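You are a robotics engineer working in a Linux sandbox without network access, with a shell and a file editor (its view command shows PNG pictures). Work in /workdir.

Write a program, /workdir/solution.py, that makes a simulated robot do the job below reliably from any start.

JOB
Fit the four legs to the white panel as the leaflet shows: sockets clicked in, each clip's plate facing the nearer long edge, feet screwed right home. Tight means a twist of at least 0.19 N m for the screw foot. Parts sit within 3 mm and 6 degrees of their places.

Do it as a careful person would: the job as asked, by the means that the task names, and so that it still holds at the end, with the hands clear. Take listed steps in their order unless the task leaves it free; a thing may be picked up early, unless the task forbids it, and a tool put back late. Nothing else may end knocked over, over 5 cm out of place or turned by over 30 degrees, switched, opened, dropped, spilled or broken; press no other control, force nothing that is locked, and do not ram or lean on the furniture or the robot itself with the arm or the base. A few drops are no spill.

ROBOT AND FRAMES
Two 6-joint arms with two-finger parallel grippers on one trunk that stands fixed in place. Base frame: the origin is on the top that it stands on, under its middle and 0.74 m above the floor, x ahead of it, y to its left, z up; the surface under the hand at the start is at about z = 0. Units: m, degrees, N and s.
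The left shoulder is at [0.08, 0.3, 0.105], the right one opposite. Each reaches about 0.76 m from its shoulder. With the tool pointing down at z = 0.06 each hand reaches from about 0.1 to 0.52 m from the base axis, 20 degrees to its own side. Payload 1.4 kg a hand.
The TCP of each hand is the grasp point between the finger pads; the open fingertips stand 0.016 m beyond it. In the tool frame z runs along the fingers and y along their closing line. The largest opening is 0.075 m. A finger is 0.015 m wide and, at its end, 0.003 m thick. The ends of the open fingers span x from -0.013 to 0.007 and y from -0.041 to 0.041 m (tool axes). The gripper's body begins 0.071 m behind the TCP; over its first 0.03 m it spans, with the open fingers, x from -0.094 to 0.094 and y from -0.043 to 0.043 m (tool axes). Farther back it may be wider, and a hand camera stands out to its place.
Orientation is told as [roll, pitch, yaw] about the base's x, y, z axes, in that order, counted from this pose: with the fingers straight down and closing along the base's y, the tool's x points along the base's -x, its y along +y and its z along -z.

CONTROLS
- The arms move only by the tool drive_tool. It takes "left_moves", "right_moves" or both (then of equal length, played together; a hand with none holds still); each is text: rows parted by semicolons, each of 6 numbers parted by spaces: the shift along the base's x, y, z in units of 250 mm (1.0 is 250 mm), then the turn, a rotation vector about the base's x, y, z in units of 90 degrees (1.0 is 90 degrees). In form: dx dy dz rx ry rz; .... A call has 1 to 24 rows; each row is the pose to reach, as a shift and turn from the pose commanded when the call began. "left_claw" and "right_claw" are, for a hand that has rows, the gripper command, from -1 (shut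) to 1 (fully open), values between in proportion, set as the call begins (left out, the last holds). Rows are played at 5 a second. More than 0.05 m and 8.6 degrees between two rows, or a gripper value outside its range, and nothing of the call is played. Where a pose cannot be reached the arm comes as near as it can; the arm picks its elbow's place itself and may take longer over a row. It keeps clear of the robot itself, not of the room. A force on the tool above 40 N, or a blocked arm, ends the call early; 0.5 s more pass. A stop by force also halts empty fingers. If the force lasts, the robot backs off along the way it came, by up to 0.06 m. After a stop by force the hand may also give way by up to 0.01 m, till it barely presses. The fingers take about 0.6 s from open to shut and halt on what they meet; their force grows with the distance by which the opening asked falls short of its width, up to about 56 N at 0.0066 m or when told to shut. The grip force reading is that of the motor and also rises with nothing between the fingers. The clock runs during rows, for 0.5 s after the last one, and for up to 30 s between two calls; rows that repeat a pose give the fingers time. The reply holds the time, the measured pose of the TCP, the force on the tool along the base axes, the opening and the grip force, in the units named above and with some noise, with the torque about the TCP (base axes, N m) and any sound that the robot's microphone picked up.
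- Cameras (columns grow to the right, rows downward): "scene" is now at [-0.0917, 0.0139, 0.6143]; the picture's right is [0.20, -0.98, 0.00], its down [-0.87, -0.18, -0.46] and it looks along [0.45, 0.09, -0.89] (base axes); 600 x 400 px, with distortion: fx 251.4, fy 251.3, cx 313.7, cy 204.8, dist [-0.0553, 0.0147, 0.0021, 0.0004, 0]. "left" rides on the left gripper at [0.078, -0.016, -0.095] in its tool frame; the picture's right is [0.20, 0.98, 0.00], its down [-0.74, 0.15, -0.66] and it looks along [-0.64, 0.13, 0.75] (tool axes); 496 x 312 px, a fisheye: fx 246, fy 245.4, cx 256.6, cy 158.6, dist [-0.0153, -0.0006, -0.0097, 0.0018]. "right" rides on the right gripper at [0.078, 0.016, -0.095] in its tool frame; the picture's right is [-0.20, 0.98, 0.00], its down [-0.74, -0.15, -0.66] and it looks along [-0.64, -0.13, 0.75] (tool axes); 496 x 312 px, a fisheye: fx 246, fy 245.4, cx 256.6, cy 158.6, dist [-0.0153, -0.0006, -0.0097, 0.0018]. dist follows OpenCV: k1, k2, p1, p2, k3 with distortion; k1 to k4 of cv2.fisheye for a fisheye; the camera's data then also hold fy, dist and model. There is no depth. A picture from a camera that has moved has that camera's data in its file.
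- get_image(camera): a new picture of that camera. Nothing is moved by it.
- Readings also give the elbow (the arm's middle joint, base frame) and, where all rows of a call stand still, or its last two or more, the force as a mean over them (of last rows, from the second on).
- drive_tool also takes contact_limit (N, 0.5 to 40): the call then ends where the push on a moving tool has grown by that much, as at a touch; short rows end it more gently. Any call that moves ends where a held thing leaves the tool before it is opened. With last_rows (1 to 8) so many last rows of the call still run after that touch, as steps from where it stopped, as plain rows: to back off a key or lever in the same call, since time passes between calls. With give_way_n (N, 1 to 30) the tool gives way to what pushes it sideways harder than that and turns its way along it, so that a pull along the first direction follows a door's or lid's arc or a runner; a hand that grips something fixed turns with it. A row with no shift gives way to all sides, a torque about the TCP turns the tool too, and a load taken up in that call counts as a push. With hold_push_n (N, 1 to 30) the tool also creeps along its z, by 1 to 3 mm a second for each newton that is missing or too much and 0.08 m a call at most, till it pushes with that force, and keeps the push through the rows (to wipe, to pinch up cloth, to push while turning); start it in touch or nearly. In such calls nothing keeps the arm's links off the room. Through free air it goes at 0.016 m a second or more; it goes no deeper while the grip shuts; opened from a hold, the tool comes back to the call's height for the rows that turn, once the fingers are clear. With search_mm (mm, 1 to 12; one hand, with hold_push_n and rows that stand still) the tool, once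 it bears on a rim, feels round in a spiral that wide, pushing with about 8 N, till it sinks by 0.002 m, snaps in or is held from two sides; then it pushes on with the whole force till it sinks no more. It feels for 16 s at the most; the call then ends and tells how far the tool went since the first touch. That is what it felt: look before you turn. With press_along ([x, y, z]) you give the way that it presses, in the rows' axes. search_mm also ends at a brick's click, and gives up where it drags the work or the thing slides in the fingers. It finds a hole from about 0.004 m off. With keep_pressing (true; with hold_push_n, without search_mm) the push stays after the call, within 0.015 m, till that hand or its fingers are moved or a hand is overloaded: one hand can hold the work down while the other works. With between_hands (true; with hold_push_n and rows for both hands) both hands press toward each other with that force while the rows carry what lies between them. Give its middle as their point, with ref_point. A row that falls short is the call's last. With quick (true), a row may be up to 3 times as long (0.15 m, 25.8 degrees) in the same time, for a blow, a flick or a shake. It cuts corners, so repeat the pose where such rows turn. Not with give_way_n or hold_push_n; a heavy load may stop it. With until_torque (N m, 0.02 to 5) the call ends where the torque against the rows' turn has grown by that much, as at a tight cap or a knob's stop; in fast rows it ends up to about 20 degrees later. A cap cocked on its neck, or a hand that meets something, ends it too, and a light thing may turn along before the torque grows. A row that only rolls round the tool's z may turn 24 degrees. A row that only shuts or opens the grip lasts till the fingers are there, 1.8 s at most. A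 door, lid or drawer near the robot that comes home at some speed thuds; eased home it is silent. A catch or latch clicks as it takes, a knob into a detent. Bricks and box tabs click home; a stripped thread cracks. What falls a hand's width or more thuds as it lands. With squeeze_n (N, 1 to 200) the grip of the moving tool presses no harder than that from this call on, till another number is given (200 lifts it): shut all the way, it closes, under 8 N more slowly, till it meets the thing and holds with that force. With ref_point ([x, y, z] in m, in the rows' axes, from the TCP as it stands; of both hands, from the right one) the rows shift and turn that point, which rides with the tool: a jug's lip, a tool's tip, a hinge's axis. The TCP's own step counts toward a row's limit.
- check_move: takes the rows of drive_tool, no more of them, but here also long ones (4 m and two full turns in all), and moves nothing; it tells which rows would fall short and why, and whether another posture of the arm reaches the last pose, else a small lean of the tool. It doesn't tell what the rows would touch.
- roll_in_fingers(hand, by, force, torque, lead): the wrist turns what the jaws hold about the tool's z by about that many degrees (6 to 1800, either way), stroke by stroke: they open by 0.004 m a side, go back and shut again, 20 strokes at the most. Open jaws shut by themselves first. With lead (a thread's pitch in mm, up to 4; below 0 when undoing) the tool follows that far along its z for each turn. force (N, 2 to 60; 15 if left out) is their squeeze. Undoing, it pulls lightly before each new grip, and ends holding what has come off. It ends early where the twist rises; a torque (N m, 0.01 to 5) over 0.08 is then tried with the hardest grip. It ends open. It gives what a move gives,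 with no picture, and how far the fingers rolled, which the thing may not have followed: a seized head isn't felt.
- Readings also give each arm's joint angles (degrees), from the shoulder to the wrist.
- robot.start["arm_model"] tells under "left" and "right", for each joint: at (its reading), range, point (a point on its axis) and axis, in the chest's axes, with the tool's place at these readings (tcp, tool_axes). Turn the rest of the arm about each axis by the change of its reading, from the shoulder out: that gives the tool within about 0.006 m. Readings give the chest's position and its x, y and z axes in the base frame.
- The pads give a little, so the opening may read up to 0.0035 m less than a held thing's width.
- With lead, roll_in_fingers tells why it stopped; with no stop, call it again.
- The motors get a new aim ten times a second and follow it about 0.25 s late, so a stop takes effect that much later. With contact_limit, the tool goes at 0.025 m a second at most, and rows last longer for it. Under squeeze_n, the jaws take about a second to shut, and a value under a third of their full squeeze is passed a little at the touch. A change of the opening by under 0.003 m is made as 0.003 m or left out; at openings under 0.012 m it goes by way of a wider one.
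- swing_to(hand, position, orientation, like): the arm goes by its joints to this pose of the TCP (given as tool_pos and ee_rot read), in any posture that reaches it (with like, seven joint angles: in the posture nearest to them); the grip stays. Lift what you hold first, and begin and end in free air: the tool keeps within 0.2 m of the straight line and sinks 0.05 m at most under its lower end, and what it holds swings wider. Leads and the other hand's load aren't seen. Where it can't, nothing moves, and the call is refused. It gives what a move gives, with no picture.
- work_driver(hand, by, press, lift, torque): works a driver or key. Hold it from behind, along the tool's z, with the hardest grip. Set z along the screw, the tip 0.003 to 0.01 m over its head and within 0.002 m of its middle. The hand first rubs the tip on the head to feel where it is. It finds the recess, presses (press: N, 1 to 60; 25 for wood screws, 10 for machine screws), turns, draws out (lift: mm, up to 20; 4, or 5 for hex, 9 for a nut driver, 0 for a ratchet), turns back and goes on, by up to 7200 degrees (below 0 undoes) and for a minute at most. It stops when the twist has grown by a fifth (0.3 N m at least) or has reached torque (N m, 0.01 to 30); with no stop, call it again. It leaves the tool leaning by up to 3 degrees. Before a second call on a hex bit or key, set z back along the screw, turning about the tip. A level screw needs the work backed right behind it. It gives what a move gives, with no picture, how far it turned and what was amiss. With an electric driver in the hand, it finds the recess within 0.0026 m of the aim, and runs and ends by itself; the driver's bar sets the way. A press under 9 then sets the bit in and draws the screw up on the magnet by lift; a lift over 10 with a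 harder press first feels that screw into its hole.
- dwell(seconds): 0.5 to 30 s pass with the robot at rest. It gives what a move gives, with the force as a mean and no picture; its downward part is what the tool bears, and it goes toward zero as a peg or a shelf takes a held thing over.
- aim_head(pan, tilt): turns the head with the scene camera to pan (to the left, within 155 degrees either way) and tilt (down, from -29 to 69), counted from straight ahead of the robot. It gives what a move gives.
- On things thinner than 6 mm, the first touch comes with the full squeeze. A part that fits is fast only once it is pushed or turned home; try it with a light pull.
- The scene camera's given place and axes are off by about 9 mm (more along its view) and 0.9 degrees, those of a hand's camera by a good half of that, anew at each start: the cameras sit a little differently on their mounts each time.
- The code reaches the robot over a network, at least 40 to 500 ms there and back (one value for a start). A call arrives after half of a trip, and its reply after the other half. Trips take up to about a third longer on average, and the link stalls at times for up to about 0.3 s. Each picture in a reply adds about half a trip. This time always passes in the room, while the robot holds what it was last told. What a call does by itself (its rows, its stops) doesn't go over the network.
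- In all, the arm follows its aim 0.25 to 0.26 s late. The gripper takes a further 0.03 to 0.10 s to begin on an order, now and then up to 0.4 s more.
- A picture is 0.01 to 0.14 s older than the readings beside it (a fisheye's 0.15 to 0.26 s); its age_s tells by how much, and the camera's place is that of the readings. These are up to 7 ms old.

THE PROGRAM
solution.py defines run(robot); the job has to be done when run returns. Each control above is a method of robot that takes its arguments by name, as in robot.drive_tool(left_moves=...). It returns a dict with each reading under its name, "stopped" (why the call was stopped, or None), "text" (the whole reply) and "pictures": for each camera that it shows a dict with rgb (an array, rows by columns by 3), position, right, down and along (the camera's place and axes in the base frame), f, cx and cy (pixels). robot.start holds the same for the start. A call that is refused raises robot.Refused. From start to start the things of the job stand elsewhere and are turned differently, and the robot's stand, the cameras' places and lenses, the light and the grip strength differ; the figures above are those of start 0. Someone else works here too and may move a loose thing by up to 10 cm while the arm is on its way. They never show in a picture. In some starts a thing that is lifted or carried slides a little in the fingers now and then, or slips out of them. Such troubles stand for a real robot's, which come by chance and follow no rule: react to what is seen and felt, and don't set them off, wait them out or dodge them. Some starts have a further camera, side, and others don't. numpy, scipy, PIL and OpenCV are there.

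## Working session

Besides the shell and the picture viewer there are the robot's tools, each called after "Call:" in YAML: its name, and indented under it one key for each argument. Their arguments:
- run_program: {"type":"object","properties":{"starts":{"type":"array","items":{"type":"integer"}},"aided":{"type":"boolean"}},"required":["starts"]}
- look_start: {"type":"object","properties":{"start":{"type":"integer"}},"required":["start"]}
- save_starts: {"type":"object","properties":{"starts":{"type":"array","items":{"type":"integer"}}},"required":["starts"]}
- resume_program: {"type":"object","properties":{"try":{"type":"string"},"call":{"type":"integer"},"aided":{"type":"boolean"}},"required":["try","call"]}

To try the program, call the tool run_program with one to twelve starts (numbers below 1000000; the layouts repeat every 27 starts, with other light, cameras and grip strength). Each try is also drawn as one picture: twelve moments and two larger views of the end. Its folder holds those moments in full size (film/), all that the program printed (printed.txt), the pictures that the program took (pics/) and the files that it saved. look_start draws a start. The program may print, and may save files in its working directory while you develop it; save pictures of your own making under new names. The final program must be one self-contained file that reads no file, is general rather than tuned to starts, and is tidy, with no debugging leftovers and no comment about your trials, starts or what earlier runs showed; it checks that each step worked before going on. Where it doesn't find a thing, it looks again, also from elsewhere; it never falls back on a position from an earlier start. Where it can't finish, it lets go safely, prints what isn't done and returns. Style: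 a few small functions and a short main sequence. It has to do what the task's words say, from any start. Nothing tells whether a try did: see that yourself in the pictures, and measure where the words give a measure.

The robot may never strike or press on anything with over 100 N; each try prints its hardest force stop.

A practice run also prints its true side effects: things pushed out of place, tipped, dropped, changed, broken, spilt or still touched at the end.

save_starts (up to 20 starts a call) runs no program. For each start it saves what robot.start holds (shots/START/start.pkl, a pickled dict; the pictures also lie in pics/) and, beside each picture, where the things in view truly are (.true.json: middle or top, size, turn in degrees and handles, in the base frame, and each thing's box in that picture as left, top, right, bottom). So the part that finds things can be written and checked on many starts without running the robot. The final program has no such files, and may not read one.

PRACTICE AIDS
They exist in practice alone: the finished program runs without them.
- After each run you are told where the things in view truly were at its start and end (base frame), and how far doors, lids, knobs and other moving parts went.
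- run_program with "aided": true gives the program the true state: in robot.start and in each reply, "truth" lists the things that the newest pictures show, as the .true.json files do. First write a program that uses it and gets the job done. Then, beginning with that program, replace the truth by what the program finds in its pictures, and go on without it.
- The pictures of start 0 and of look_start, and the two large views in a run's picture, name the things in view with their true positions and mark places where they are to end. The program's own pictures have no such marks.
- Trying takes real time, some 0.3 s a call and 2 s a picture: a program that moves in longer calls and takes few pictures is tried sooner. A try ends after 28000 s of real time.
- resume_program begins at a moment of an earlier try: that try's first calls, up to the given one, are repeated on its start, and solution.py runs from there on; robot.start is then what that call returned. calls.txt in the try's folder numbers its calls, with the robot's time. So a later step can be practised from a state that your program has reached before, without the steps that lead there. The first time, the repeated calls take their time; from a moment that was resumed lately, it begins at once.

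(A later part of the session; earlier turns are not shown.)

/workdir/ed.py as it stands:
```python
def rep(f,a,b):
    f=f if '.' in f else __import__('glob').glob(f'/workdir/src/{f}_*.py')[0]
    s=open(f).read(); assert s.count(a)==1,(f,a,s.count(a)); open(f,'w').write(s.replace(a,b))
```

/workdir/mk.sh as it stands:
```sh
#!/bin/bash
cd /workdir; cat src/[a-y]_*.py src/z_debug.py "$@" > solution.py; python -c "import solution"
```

```bash
cd /workdir; cat src/g_grasp.py src/h_survey.py src/i_bench.py src/z_debug.py; cat mock.py t3.py x12.py ed.py tools.py
```

```text
# ---------------------------------------------------------------- choosing a grasp

GRIP_WIDTH = {'socket': 0.039, 'tube': 0.032, 'clip': 0.041, 'foot': 0.051}
TIP_HEIGHT = {'socket': 0.023, 'tube': 0.05, 'clip': 0.006, 'foot': 0.028}  # of the fingertips on the part
LEANS = np.arange(-45, 66, 5)
SPINS = np.arange(0, 360, 10)
LIFT = 0.045


class Part:
    def __init__(self, kind, pose):
        self.kind, self.pose = kind, pose

    @property
    def middle(self):
        return place(self.pose @ shift(z=HEIGHT[self.kind] / 2))

    def blocks(self):
        if self.kind == 'clip':
            x, y, top = place(self.pose @ shift(0.028, 0, 0.018))
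            return [block(x, y, top, 0.002, 0.022, yaw=yaw_of(self.pose)),
                    block(*place(self.pose @ shift(z=0.018)), radius=0.021)]
        lean = np.hypot(*self.pose[:2, 2])
        return [block(*place(self.pose @ shift(z=z)) + [0, 0, lean * radius], radius=radius)
                for piece in PROFILES[self.kind] for radius, z in piece[1:2]]

    def balls(self):
        ends = apply(self.pose, [[0, 0, min(0.016, HEIGHT[self.kind] / 2)], [0, 0, HEIGHT[self.kind] - 0.012]])
        return balls(*ends, {'clip': 0.034, 'tube': 0.018}.get(self.kind, 0.028), 5)

    def hide_in(self, view, lowest=0):
        for piece in PROFILES.get(self.kind, [[(0.036, 0), (0.036, 0.018)]]):
            view.hide(apply(self.pose, np.vstack([circle(radius, max(z, lowest)) for radius, z in piece])))


def grasps(kind):
    """Poses of the tool in a part's frame, by lean and by spin about its axis."""
    leans, spins = LEANS[:, None], SPINS[None]
    deeper = np.where(kind == 'tube', 0.01, 0.) + 0 * leans
    on_axis = shift(-0.002 + 0.004 * (leans < 0), 0, deeper - 0.015)
    return turn(z=spins) @ shift(z=TIP_HEIGHT[kind] + deeper) @ turn(y=-leans) @ FINGERS_DOWN @ on_axis


def opening(kind):
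    return min(GRIP_WIDTH[kind] + 0.018, OPEN)


def backed(tool, by=0.07):
    return tool @ shift(z=-by)


def risks(arm, tools, blocks, width, push=0):
    """How awkward it is to pass through each list of tool poses, and push at the first; inf where it cannot be done."""
    joints = arm.readings_for(np.stack(tools))
    room = joint_room(joints).min(0)
    able = room > 3
    if push and able.any():
        lead = arm.lead(joints[0, able], place(tools[0][able]), [0, 0, -push])
        room[able] = np.minimum(room[able], joint_room(joints[0, able] + lead) + 2)
        able = room > 3
    risk = np.full(room.shape, np.inf)
    if able.any():
        joints = joints[:, able]
        free = clearance(arm, joints, blocks, width).min(0)
        awkward = (joints[0, :, 4] / 50) ** 2 + (joints[0, :, 5] / 100) ** 2 + (np.ptp(joints, axis=0).max(1) / 40) ** 4
        awkward += 2 * (gravity_load(joints[0])[:, 1] < 0.5)
        risk[able] = np.where(free > -0.001, 8 * np.exp(-free / 0.004) + 4 * np.exp(-room[able] / 5) + awkward, np.inf)
    return risk


def grasp_risks(arm, kind, pose, blocks, lift=LIFT, back=0.07, push=0):
    """The risk of each grasp of a part at a pose, with the ways straight up and straight back from there."""
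    tools = pose @ grasps(kind)
    aside = abs((SPINS + 90) % 180 - 90) * (kind == 'clip')  # the fingers must miss both a clip's plate and its gap
    risk = np.full(tools.shape[:2], np.inf)
    tools = tools[:, aside <= 20]
    way = [tools, shift(z=lift / 2) @ tools, shift(z=lift) @ tools] + [backed(tools, back / k) for k in (1, 2) if back]
    risk[:, aside <= 20] = risks(arm, way, blocks, opening(kind), push)
    return risk + (aside / 25) ** 2 + ((LEANS[:, None] - 15) / 35) ** 2


def paired(kind, pick, put):
    """The risks of picking a part up and putting it down; a round part may be put down at any spin."""
    return pick + (put if kind == 'clip' else put.min(1, keepdims=True))


# ---------------------------------------------------------------- surveying the table

TABLE = (MAP[..., 0] > -0.08) & (MAP[..., 0] < 0.56) & (MAP[..., 1] > -0.56) & (MAP[..., 1] < 0.86)


def colours(view, z):
    """Maps of the cells at height z that the view shows as wood, as black, as grey and as white."""
    rgb, seen = from_above(view, z)
    blue, red = (rgb[..., BLUE] + 4) / (rgb[..., RED] + 4), rgb[..., RED]
    blue = blue / np.percentile(blue[seen & TABLE], 25)
    red = red / np.median(red[seen & TABLE & (blue < 1.15)])
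    wood = blue < 1.25
    black = ~wood & (red < 0.5)
    grey = ~black & (blue > 1.55) & (red < 1.1)
    return np.float32([wood, black, grey, ~wood & ~black & ~grey]) * seen


def oblong(half, middle=(0, 0), yaw=0):
    """How far the cells of a filter lie outside an oblong."""
    cells = np.c_[lattice(*[np.arange(-65, 66) * CELL] * 2), np.zeros(131 ** 2)]
    return (abs(apply(turn(z=-yaw), cells)[:, :2] - middle) - half).max(1).reshape(131, 131)


def find_leaflet(views, panel):
    """The leaning leaflet as obstacles, found by its lower edge."""
    wood, *others = sum(colours(view, 0) for view in views)
    paper = (sum(others) - wood) / (sum(others) + wood + 1)
    paper[gaps(map_points(0.01), panel_blocks(panel)).reshape(paper.shape) < 0] = 0
    fits = []
    for yaw in range(-30, 31, 2):
        beyond = oblong((0.02, 0.21), (0.02, 0), yaw)
        inside, around = beyond < 0, (beyond > 0) & (oblong((0.03, 0.25), (0, 0), yaw) < 0)
        score = cv2.filter2D(paper, -1, inside / inside.sum() - around / around.sum(), borderType=cv2.BORDER_CONSTANT)
        score[MAP[..., 0] < panel[0, 3] + PANEL_HALF[0]] = 0
        fits.append((score.max(), yaw, *MAP.reshape(-1, 2)[score.argmax()]))
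    score, yaw, x, y = max(fits)
    DEBUG('leaflet', score, yaw, place(shift(x, y) @ turn(z=yaw) @ shift(0.0965)))
    if score < 0.5:
        raise Failed('the leaflet is not to be seen')
    return [block(*place(shift(x, y) @ turn(z=yaw) @ shift(0.15 + z / 2))[:2], z + 0.055, 0.155, 0.215, yaw=yaw)
            for z in np.arange(0, 0.25, 0.055)]


def panel_blocks(panel):
    yaw = yaw_of(panel)
    clamps = apply(panel, [[0, side * (PANEL_HALF[1] + 0.012), 0] for side in (-1, 1)])
    return [block(*place(panel), *PANEL_HALF, yaw=yaw)] + [block(x, y, 0.038, 0.017, 0.03, yaw=yaw) for x, y, _ in clamps]


def peaks(share, least, open_cells):
    """The places where a map has its highest values."""
    share = share * open_cells
    tops = (share == ndimage.maximum_filter(share, 13)) & (share > least)
    return MAP[tops][np.argsort(-share[tops])]


def best_views(views, point):
    """The three views that show most of a point's surroundings from nearest."""
    def worth(view):
        return view.shows(view.project(circle(0.025) + point)).mean() ** 2 / norm(place(view.pose) - point)

    return sorted(views, key=worth)[-3:]


def loose_parts(views, fixed):
    """The parts that the views show clear of the fixed things."""
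    open_cells = TABLE & (gaps(map_points(0.01), fixed + STANDS).reshape(TABLE.shape) > 0.008)
    wood, black, grey, white = sum(colours(view, 0.035) for view in views)
    sites = [(spot, ['tube', 'socket', 'foot']) for spot in
             peaks(cv2.GaussianBlur(black / (black + 2 * wood + white + 0.5), (0, 0), 2), 0.3, open_cells)]
    sites += [(spot, ['clip']) for spot in
              peaks(cv2.GaussianBlur(grey / (grey + black + wood + white + 0.5), (0, 0), 4), 0.1, open_cells)]
    found = []
    for spot, kinds in sites:
        near = best_views(views, [*spot, 0.03])
        fits = [(find_part(near, kind, [*spot, RESTING[kind]], 0.012), kind) for kind in kinds]
        (pose, score), kind = max(fits, key=lambda fit: fit[0][1])
        DEBUG('site', spot, [(k, round(f[1], 2)) for f, k in fits])
        part = Part(kind, pose)
        if score > 0.25 and all(norm((part.middle - other.middle)[:2]) > 0.035 for other in found):
            found.append(part)
    return found

# ---------------------------------------------------------------- what is known of the table

UNSEEN = [block(0.3, 0.1, 0.1, 1, 1), block(0.8, 0.1, 0.28, 0.33, 0.45)]  # room for things not yet looked at
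NEAR_LOOK, FAR_LOOK, PARKED = np.array([[0, -20, 100, 84, 0, 90], [0, 0, 85, 70, 0, -90], [50, -20, 100, 80, 0, 0]])
SWEEPS = {'left': (range(-85, 141, 25), range(100, -51, -25)), 'right': (range(-70, 81, 25), range(50, -51, -25))}


def mirrored(arm, joints):
    """A posture of the left arm, for either arm."""
    return joints * [arm.sign, 1, 1, 1, arm.sign, arm.sign]


class Bench:
    """The arms and the things around them. While one arm works, the other is parked."""

    def __init__(self, robot):
        self.robot = robot
        self.arms = [Arm(robot, side) for side in SHOULDERS]
        self.panel, self.fixed, self.loose, self.legs = None, UNSEEN, [], [{} for _ in HOLES]

    def hole(self, leg):
        """The pose of a leg's hole, with x toward the nearer long edge."""
        return self.panel @ shift(*HOLES[leg]) @ turn(z=180 * (HOLES[leg, 0] < 0))

    def blocks(self, arm, but=None):
        parts = self.loose + [part for leg in self.legs for part in leg.values()]
        other_arm = block(0.1, -0.38 * arm.sign, 0.6, 0.05, 0.1, 0.08)
        return self.fixed + [other_arm] + [each for part in parts if part is not but for each in part.blocks()]

    def travel(self, arm, goal):
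        load = None if arm.held is None else arm.held.balls()
        if not arm.follow(plan_way(arm, goal, self.blocks(arm) + [RACKS], load)):
            raise Failed('the %s arm was stopped on its way' % arm.side)

    def park(self, but=None):
        for arm in self.arms:
            if arm is not but and abs(arm.aim - mirrored(arm, PARKED)).max() > 1:
                self.travel(arm, mirrored(arm, PARKED))

    def views_from(self, arm, postures):
        self.park(but=arm)
        arm.grip(OPEN)
        views = []
        for joints in postures:
            self.travel(arm, joints)
            views.append(arm.look())
        return views

    def calibrate(self):
        """Finds the panel and calibrates both arms on it."""
        for arm in self.arms:
            arm.follow([arm.joints + [0, -15, 15, -10, 0, 0]])
        self.park()
        looks = (find_panel(head_view(self.robot, *aim)) for aim in ((15, 58), (0, 50), (35, 62)))
        rough = next((pose for pose in looks if pose is not None), None)
        if rough is None:
            raise Failed('the panel is not to be seen')
        self.panel = calibrate({arm: self.views_from(arm, calibration_postures(arm, rough, self.blocks(arm), arm.look()))
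                                for arm in self.arms}, rough)

    def survey(self):
        """Looks over the whole table for the loose parts."""
        views = []
        for arm in self.arms:
            postures = np.array([mirrored(arm, look + [swing, 0, 0, 0, 0, 0])
                                 for look, swings in zip((NEAR_LOOK, FAR_LOOK), SWEEPS[arm.side]) for swing in swings])
            views += self.views_from(arm, postures[clearance(arm, postures, self.blocks(arm)) > 0.02])
        SURVEYED(self, views)
        if self.fixed is UNSEEN:
            self.fixed = panel_blocks(self.panel) + find_leaflet(views, self.panel)
        self.loose = loose_parts(views, self.fixed)
        DEBUG('survey', *['%s %s' % (part.kind, TRUE(part)) for part in self.loose], sep='\n   ')


import pickle, time
np.set_printoptions(precision=4, suppress=True, linewidth=200)
_LOG = []; SPY = []
KIND = {'leg socket': 'socket', 'leg tube': 'tube', 'plinth clip': 'clip', 'screw foot': 'foot'}
def DEBUG(*a, sep=' '):
    if not _LOG: _LOG.append(open('log.txt', 'w'))
    _LOG[0].write(('%d ' % SPY[0].calls if SPY else '') + sep.join(('%.4g' % x if isinstance(x, (float, np.floating)) else str(x)) for x in a) + '\n'); _LOG[0].flush()
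def DUMP(name, thing):
    pickle.dump(thing, open(name + '.pkl', 'wb'))
def slim(v): return dict(v.__dict__, rgb=None, free=None)
class Spy:
    """counts calls and keeps the newest truth"""
    def __init__(s, robot): s.r = robot; s.start = robot.start; s.Refused = robot.Refused; s.truth = []; s.last = []; s.calls = 0; s.pics = 0; s.note(robot.start); SPY[:] = [s]
    def note(s, r):
        for t in r.get('truth') or []:
            s.truth = [u for u in s.truth if not (u['name'] == t['name'] and norm(np.subtract(u['centre'], t['centre'])) < 0.03)] + [t]
        s.last = r.get('truth') or s.last
    def __getattr__(s, k):
        def f(**a):
            s.calls += 1; r = getattr(s.r, k)(**a); s.note(r)
            heard = [l for l in r['text'].split('\n') if l.startswith('heard')]
            if r['stopped'] or heard: DEBUG('!!', k, r['stopped'] or '', *heard)
            return r
        return f
def MM(x): return np.round(np.asarray(x) * 1000, 1)
def TRUE(part, newest=False):
    c = place(part.pose @ shift(0.0065 * (part.kind == 'clip'), 0, HEIGHT[part.kind] / 2)); tilt = np.degrees(np.arccos(min(1, part.pose[2, 2])))
    out = '%s tilt %.0f' % (c.round(3), tilt) + (' yaw %.1f' % yaw_of(part.pose) if part.kind == 'clip' else '')
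    ts = [t for t in (SPY[0].last if newest else SPY[0].truth) if t['name'] in KIND and (not newest or KIND[t['name']] == part.kind)] if SPY else []
    if not ts: return out
    t = min(ts, key=lambda t: norm(t['centre'] - c) + 0.03 * (KIND[t['name']] != part.kind))
    return out + ' | %s off %s tilt %d yaw %d' % (KIND[t['name']] if KIND[t['name']] != part.kind else 'ok', MM(c - t['centre']).round().astype(int), t['tilt'], (t['yaw'] + (90 if part.kind == 'clip' else 180)) % 360 - 180 + (0 if part.kind != 'clip' else 0) if part.kind != 'clip' else (t['yaw'] + 90) % 360 - 180)
def state_of(bench):
    return dict({k: v for k, v in bench.__dict__.items() if k not in ('robot', 'arms', 'loose', 'legs')}, loose=[(p.kind, p.pose) for p in bench.loose], legs=[{k: p.pose for k, p in leg.items()} for leg in bench.legs],
                arms=[{k: v for k, v in a.__dict__.items() if k not in ('robot', 'reply', 'held')} for a in bench.arms], calls=SPY[0].calls if SPY else 0)
def SURVEYED(bench, views): DUMP('survey_%d' % SPY[0].calls, dict(state_of(bench), views=[slim(v) for v in views], truth=SPY[0].truth))
def CHECK(bench):
    bench.arms[0].drive([bench.arms[0].aim]); DEBUG('CHECKPOINT'); DUMP('state_%d' % SPY[0].calls, state_of(bench))
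SHOTS = []
def KEEP(tag, views, part):
    SHOTS.append(dict(tag=tag, call=SPY[0].calls, views=[slim(v) for v in views], kind=part.kind, pose=part.pose, truth=SPY[0].last)); DUMP('shot_%d_%s' % (SPY[0].calls, tag), SHOTS.pop())
def restore(bench, st):
    bench.__dict__.update({k: v for k, v in st.items() if k not in ('arms', 'loose', 'legs', 'calls', 'views', 'truth')})
    bench.loose = [Part(*p) for p in st['loose']]; bench.legs = [{k: Part(k, p) for k, p in leg.items()} for leg in st['legs']]
    for a, d in zip(bench.arms, st['arms']): a.__dict__.update(d)
    if SPY: SPY[0].calls = st['calls']
    return bench
"""kinematic stand-in for the robot: catches crashes and tests planning"""
import numpy as np, tools, copy
from scipy.spatial.transform import Rotation as Rot
class Mock:
    class Refused(Exception): pass
    def __init__(s,S,n):
        s.S=S; s.start=tools.load(n); s.T={}; s.w={}; s.on={}; s.calls=0; s.rows=0
        for h in ('left','right'):
            T=S.shift(*s.start[h+'_tool_pos']); T[:3,:3]=Rot.from_euler('xyz',s.start[h+'_ee_rot'],degrees=True).as_matrix(); s.T[h]=T@S.FINGERS_DOWN; s.w[h]=0.075
            s.on[h]=S.inv(s.T[h])@S.given_pose(s.start['pictures'][h])
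        s.start['truth']=tools.truth(n)
    def reply(s):
        r=dict(s.start,pictures={},stopped=None); s.calls+=1
        for h,T in s.T.items():
            r[h+'_tool_pos']=T[:3,3].copy(); r[h+'_ee_rot']=Rot.from_matrix((T@s.S.FINGERS_DOWN)[:3,:3]).as_euler('xyz',degrees=True); r[h+'_grip_width']=s.w[h]
        return r
    def drive_tool(s,**a):
        for h in s.T:
            if h+'_moves' in a:
                rows=np.array([[float(x) for x in r.split()] for r in a[h+'_moves'].split(';')]); assert len(rows)<=24 and np.isfinite(rows).all(); s.rows+=len(rows)
                d=np.diff(np.vstack([np.zeros(6),rows]),axis=0); assert s.S.norm(d[:,:3]).max()*0.25<0.05
                Rs=Rot.from_rotvec(np.vstack([np.zeros(3),rows[:,3:]*90]),degrees=True); assert np.degrees((Rs[1:]*Rs[:-1].inv()).magnitude()).max()<8.6
                p=s.T[h][:3,3]+rows[-1,:3]*0.25; s.T[h]=s.S.turn(*rows[-1,3:]*90)@s.T[h]; s.T[h][:3,3]=p
                if h+'_claw' in a: s.w[h]=(a[h+'_claw']+1)*0.0375
        return s.reply()
    def __getattr__(s,k): return lambda **a:s.reply()
    def get_image(s,camera):
        p=dict(s.start['pictures'][camera])
        if camera!='scene': C=s.T[camera]@s.on[camera]; p.update(position=C[:3,3],right=C[:3,0],down=C[:3,1],along=C[:3,2])
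        return dict(pictures={camera:p},truth=s.start['truth'])
import solution as S, mock, numpy as np, time, os, sys, traceback
os.chdir('/tmp'); S.DEBUG=lambda *a,**k: print(*a,**k)
for n in map(int,sys.argv[1:]):
    r=mock.Mock(S,n); t=time.time(); r.start['text']=''
    S.calibrate=lambda v,r:r; S.find_leaflet=lambda v,p:S.UNSEEN[1:]; S.loose_parts=lambda v,f:print(len(v),'views') or []
    try: S.run(r); ok='ok'
    except Exception as e: ok=traceback.format_exc()
    print(n,ok,r.calls,r.rows,round(time.time()-t,1))
def run(robot):
    bench = Bench(Spy(robot)); bench.calibrate(); bench.survey(); CHECK(bench)
def rep(f,a,b):
    f=f if '.' in f else __import__('glob').glob(f'/workdir/src/{f}_*.py')[0]
    s=open(f).read(); assert s.count(a)==1,(f,a,s.count(a)); open(f,'w').write(s.replace(a,b))
import pickle, cv2, numpy as np, json
def load(n): return pickle.load(open(f'/workdir/shots/{n}/start.pkl','rb'))
def save(name,rgb,s=1):
    if s!=1: rgb=cv2.resize(rgb,None,fx=s,fy=s,interpolation=cv2.INTER_CUBIC)
    cv2.imwrite(f'/workdir/v/{name}.png',cv2.cvtColor(rgb,cv2.COLOR_RGB2BGR))
def rd(p): return cv2.cvtColor(cv2.imread(p),cv2.COLOR_BGR2RGB)
def grid(ims,n):
    h=max(i.shape[0] for i in ims); w=max(i.shape[1] for i in ims)
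    rows=(len(ims)+n-1)//n
    out=np.zeros((rows*h,n*w,3),np.uint8)
    for k,i in enumerate(ims):
        if i.ndim==2: i=np.dstack([i]*3)
        out[k//n*h:k//n*h+i.shape[0],k%n*w:k%n*w+i.shape[1]]=i
    return out
def truth(n):
    out={}
    for c in ('scene','left','right'):
        for t in json.load(open(f'/workdir/shots/{n}/pics/000_{c}.true.json'))['things']:
            out[(t['name'],tuple(t['centre']))]=t
    return list(out.values())
def lpic(path):
    p=json.load(open(path+'.json')); p={k:(np.array(v) if isinstance(v,list) else v) for k,v in p.items()}; p['rgb']=rd(path+'.png'); return p
```

```bash
cd /workdir; python - <<'E'
from ed import rep
rep('mock.py',"return dict(pictures={camera:p},truth=s.start['truth'])","return dict(pictures={camera:p},truth=s.start['truth'],text='',stopped=None)")
E
./mk.sh x12.py; python t3.py 0 5 12 2>&1 | tail -30; cat off.py
```

```text
26 views
survey
CHECKPOINT
0 ok 107 492 1.0
26 views
survey
CHECKPOINT
5 ok 107 510 1.1
26 views
survey
CHECKPOINT
12 ok 106 458 1.0
import solution as S, numpy as np, pickle, tools, cv2
from solution import *
S.DEBUG=print
def fat(d):
    v=View(d['lens'],d['pose']); v.__dict__.update({k:x for k,x in d.items() if k not in('rgb','free')}); return v
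class R0:
    start=tools.load(0)
def arm_of(side): return Arm(R0,side)
def data(run):
    D=pickle.load(open(f'runs/{run}/data.pkl','rb')); A={}
    for h,c in D['cal'].items():
        a=A[h]=arm_of(h); a.offsets,a.sag,a.base,a.mount=c
    D['arms']=A
    for k in('close','survey'):
        D[k]=[A[d['who']].locate(fat(d)) if d['who'] in A else fat(d) for d in D[k]]
    return D
def crop(v,c,r=55,s=2,im=None):
    u=v.project([c])[0]; im=v.lens['rgb'] if im is None else im
    M=np.array([[s,0,s*(r-u[0])],[0,s,s*(r-u[1])]]); return cv2.warpAffine(im,M,(2*r*s,2*r*s),flags=cv2.INTER_CUBIC), (lambda uv: uv*s+M[:,2])
def gam(im,g=0.55): return np.uint8(255*(im/255.)**g)
def tilt_of(P): return np.degrees(np.arccos(np.clip(P[2,2],-1,1)))
def centre_of(kind,P): return apply(P,[[0.0065*(kind=='clip'),0,HEIGHT[kind]/2]])[0]
def drawfit(v,kind,P,r=55,s=2):
    im,f=crop(v,centre_of(kind,P),r,s); im=gam(im,0.7)
    pts=outline_in(v,kind,P)[0]
    for u in f(v.project(apply(P,pts))): cv2.circle(im,tuple(np.int32(u.round())),1,(255,0,0),-1)
    return im
def groups(D):
    G={}
    for v in D['close']: G.setdefault(tuple(v.truth['centre']),[]).append(v)
    return [(KIND[g[0].truth['name']],g[0].truth,g) for g in G.values()]
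```

Call:
run_program:
  starts: [12,5,0,17]
  aided: true

```text
start 12: the program ran to its end; ended at 211 s after 150 calls; force stops 0; side effects: none; picture: runs/024_start12/film.png
truly, at the start (base frame, m): leg tube middle [0.449, 0.416, 0.048], turned -33.0 degrees; plinth clip middle [0.259, 0.005, 0.035], turned -90.0 degrees; plinth clip middle [0.286, -0.074, 0.039], turned -51.0 degrees; leg tube middle [0.201, 0.629, 0.048], turned 20.0 degrees; plinth clip middle [0.365, -0.084, 0.035], turned 99.0 degrees; leg tube middle [0.014, 0.474, 0.048], turned -21.0 degrees; plinth clip middle [0.259, -0.22, 0.035], turned -90.0 degrees; leg socket middle [0.265, 0.495, 0.034], turned -90.0 degrees; screw foot middle [0.142, 0.07, 0.019], turned 170.0 degrees; leg socket middle [0.414, 0.542, 0.022], turned 130.0 degrees; screw foot middle [0.437, 0.036, 0.019], turned 38.0 degrees; leg socket middle [0.265, 0.645, 0.034], turned -90.0 degrees; screw foot middle [0.172, -0.235, 0.019], turned -4.0 degrees; leg socket middle [0.363, 0.727, 0.034], turned 23.0 degrees; screw foot middle [0.402, -0.272, 0.02], turned 138.0 degrees; leaflet middle [0.608, 0.209, 0.133], turned -84.0 degrees
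truly, at the end (base frame, m): leg tube middle [0.449, 0.416, 0.048], turned -33.0 degrees; plinth clip middle [0.259, 0.005, 0.035], turned -90.0 degrees; leg tube middle [0.185, 0.393, 0.048], turned 39.0 degrees; plinth clip middle [0.286, -0.074, 0.039], turned -51.0 degrees; leg tube middle [0.201, 0.629, 0.048], turned 20.0 degrees; plinth clip middle [0.365, -0.084, 0.035], turned 99.0 degrees; leg tube middle [0.014, 0.474, 0.048], turned -21.0 degrees; plinth clip middle [0.259, -0.22, 0.035], turned -90.0 degrees; leg socket middle [0.265, 0.495, 0.034], turned -90.0 degrees; screw foot middle [0.142, 0.07, 0.019], turned 170.0 degrees; leg socket middle [0.414, 0.542, 0.022], turned 130.0 degrees; screw foot middle [0.437, 0.036, 0.019], turned 38.0 degrees; leg socket middle [0.265, 0.645, 0.034], turned -90.0 degrees; screw foot middle [0.172, -0.235, 0.019], turned -4.0 degrees; leg socket middle [0.363, 0.727, 0.034], turned 23.0 degrees; screw foot middle [0.402, -0.272, 0.02], turned 138.0 degrees

start 5: the program ran to its end; ended at 189 s after 154 calls; force stops 0; side effects: none; picture: runs/024_start5/film.png
truly, at the start (base frame, m): leg tube middle [0.362, 0.613, 0.048], turned 151.0 degrees; plinth clip middle [0.254, -0.146, 0.035], turned -83.0 degrees; leg tube middle [-0.018, 0.365, 0.048], turned 134.0 degrees; plinth clip middle [0.208, -0.217, 0.035], turned -86.0 degrees; leg tube middle [0.401, 0.313, 0.048], turned -42.0 degrees; plinth clip middle [0.209, -0.295, 0.035], turned -90.0 degrees; leg tube middle [0.06, 0.537, 0.048], turned 78.0 degrees; plinth clip middle [0.209, -0.37, 0.035], turned -90.0 degrees; leg socket middle [0.231, 0.291, 0.022], turned -171.0 degrees; screw foot middle [0.147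, -0.005, 0.019], turned 135.0 degrees; leg socket middle [0.215, 0.42, 0.034], turned -90.0 degrees; screw foot middle [0.421, -0.09, 0.019], turned -72.0 degrees; leg socket middle [0.215, 0.495, 0.034], turned -90.0 degrees; screw foot middle [0.334, -0.439, 0.019], turned 38.0 degrees; leg socket middle [0.392, 0.537, 0.02], turned -44.0 degrees; screw foot middle [0.224, -0.494, 0.019], turned -84.0 degrees
truly, at the end (base frame, m): leg tube middle [0.362, 0.613, 0.048], turned 151.0 degrees; plinth clip middle [0.254, -0.146, 0.035], turned -83.0 degrees; leg tube middle [-0.018, 0.365, 0.048], turned 134.0 degrees; plinth clip middle [0.208, -0.217, 0.035], turned -86.0 degrees; leg tube middle [0.401, 0.313, 0.048], turned -42.0 degrees; plinth clip middle [0.209, -0.295, 0.035], turned -90.0 degrees; leg tube middle [0.06, 0.537, 0.048], turned 78.0 degrees; plinth clip middle [0.209, -0.37, 0.035], turned -90.0 degrees; leg socket middle [0.231, 0.291, 0.022], turned -171.0 degrees; screw foot middle [0.147, -0.005, 0.019], turned 135.0 degrees; leg socket middle [0.215, 0.42, 0.034], turned -90.0 degrees; screw foot middle [0.421, -0.09, 0.019], turned -72.0 degrees; leg socket middle [0.215, 0.495, 0.034], turned -90.0 degrees; screw foot middle [0.334, -0.439, 0.019], turned 38.0 degrees; leg socket middle [0.392, 0.537, 0.02], turned -44.0 degrees; screw foot middle [0.224, -0.494, 0.019], turned -84.0 degrees

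start 0: the program ran to its end; ended at 196 s after 154 calls; force stops 0; side effects: none; picture: runs/024_start0/film.png
truly, at the start (base frame, m): leg tube middle [0.125, 0.189, 0.048], turned -131.0 degrees; plinth clip middle [0.259, -0.095, 0.035], turned -90.0 degrees; leg tube middle [0.393, 0.677, 0.048], turned 156.0 degrees; plinth clip middle [0.262, -0.171, 0.035], turned -80.0 degrees; leg tube middle [0.189, 0.696, 0.048], turned 146.0 degrees; plinth clip middle [0.259, -0.245, 0.035], turned -90.0 degrees; leg tube middle [0.482, 0.544, 0.048], turned 68.0 degrees; plinth clip middle [0.287, -0.333, 0.038], turned 174.0 degrees; leg socket middle [0.293, 0.329, 0.02], turned -53.0 degrees; screw foot middle [0.409, -0.085, 0.02], turned 80.0 degrees; screw foot middle [0.209, -0.016, 0.019], turned 143.0 degrees; leg socket middle [0.357, 0.473, 0.034], turned 44.0 degrees; screw foot middle [0.435, -0.28, 0.019], turned 100.0 degrees; leg socket middle [0.265, 0.62, 0.034], turned -90.0 degrees; screw foot middle [0.369, -0.441, 0.019], turned -101.0 degrees; leaflet middle [0.641, 0.038, 0.133], turned -105.0 degrees
truly, at the end (base frame, m): leg tube middle [0.125, 0.189, 0.048], turned -131.0 degrees; plinth clip middle [0.259, -0.095, 0.035], turned -90.0 degrees; leg tube middle [0.393, 0.677, 0.048], turned 156.0 degrees; plinth clip middle [0.262, -0.171, 0.035], turned -80.0 degrees; leg tube middle [0.189, 0.696, 0.048], turned 146.0 degrees; plinth clip middle [0.259, -0.245, 0.035], turned -90.0 degrees; leg tube middle [0.482, 0.544, 0.048], turned 68.0 degrees; plinth clip middle [0.287, -0.333, 0.038], turned 174.0 degrees; leg socket middle [0.293, 0.329, 0.02], turned -53.0 degrees; screw foot middle [0.409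, -0.085, 0.02], turned 80.0 degrees; leg socket middle [0.169, 0.42, 0.02], turned 172.0 degrees; screw foot middle [0.209, -0.016, 0.019], turned 143.0 degrees; leg socket middle [0.357, 0.473, 0.034], turned 44.0 degrees; screw foot middle [0.435, -0.28, 0.019], turned 100.0 degrees; leg socket middle [0.265, 0.62, 0.034], turned -90.0 degrees; screw foot middle [0.369, -0.441, 0.019], turned -101.0 degrees

start 17: the program ran to its end; ended at 195 s after 154 calls; force stops 0; side effects: none; picture: runs/024_start17/film.png
truly, at the start (base frame, m): leg tube middle [0.476, 0.363, 0.048], turned 44.0 degrees; plinth clip middle [0.259, -0.145, 0.035], turned -90.0 degrees; leg tube middle [0.073, 0.506, 0.048], turned -152.0 degrees; plinth clip middle [0.262, -0.221, 0.035], turned -88.0 degrees; leg tube middle [0.514, 0.519, 0.048], turned -113.0 degrees; plinth clip middle [0.261, -0.294, 0.035], turned -93.0 degrees; leg tube middle [0.411, 0.464, 0.048], turned 156.0 degrees; plinth clip middle [0.259, -0.37, 0.035], turned -90.0 degrees; leg socket middle [0.196, 0.331, 0.02], turned 39.0 degrees; screw foot middle [0.43, -0.176, 0.019], turned 26.0 degrees; leg socket middle [0.205, 0.417, 0.022], turned -118.0 degrees; screw foot middle [0.424, -0.34, 0.019], turned 76.0 degrees; leg socket middle [0.265, 0.495, 0.034], turned -90.0 degrees; screw foot middle [0.148, -0.085, 0.019], turned 98.0 degrees; screw foot middle [0.154, -0.248, 0.019], turned -148.0 degrees; leaflet middle [0.642, 0.066, 0.133], turned -72.0 degrees
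truly, at the end (base frame, m): leg tube middle [0.476, 0.363, 0.048], turned 44.0 degrees; plinth clip middle [0.259, -0.145, 0.035], turned -90.0 degrees; leg tube middle [0.073, 0.506, 0.048], turned -152.0 degrees; plinth clip middle [0.262, -0.221, 0.035], turned -88.0 degrees; leg tube middle [0.514, 0.519, 0.048], turned -113.0 degrees; plinth clip middle [0.261, -0.294, 0.035], turned -93.0 degrees; leg tube middle [0.411, 0.464, 0.048], turned 156.0 degrees; plinth clip middle [0.259, -0.37, 0.035], turned -90.0 degrees; leg socket middle [0.196, 0.331, 0.02], turned 39.0 degrees; screw foot middle [0.43, -0.176, 0.019], turned 26.0 degrees; leg socket middle [0.205, 0.417, 0.022], turned -118.0 degrees; screw foot middle [0.424, -0.34, 0.019], turned 76.0 degrees; leg socket middle [0.265, 0.495, 0.034], turned -90.0 degrees; screw foot middle [0.148, -0.085, 0.019], turned 98.0 degrees; leg socket middle [0.311, 0.64, 0.02], turned 67.0 degrees; screw foot middle [0.154, -0.248, 0.019], turned -148.0 degrees
```

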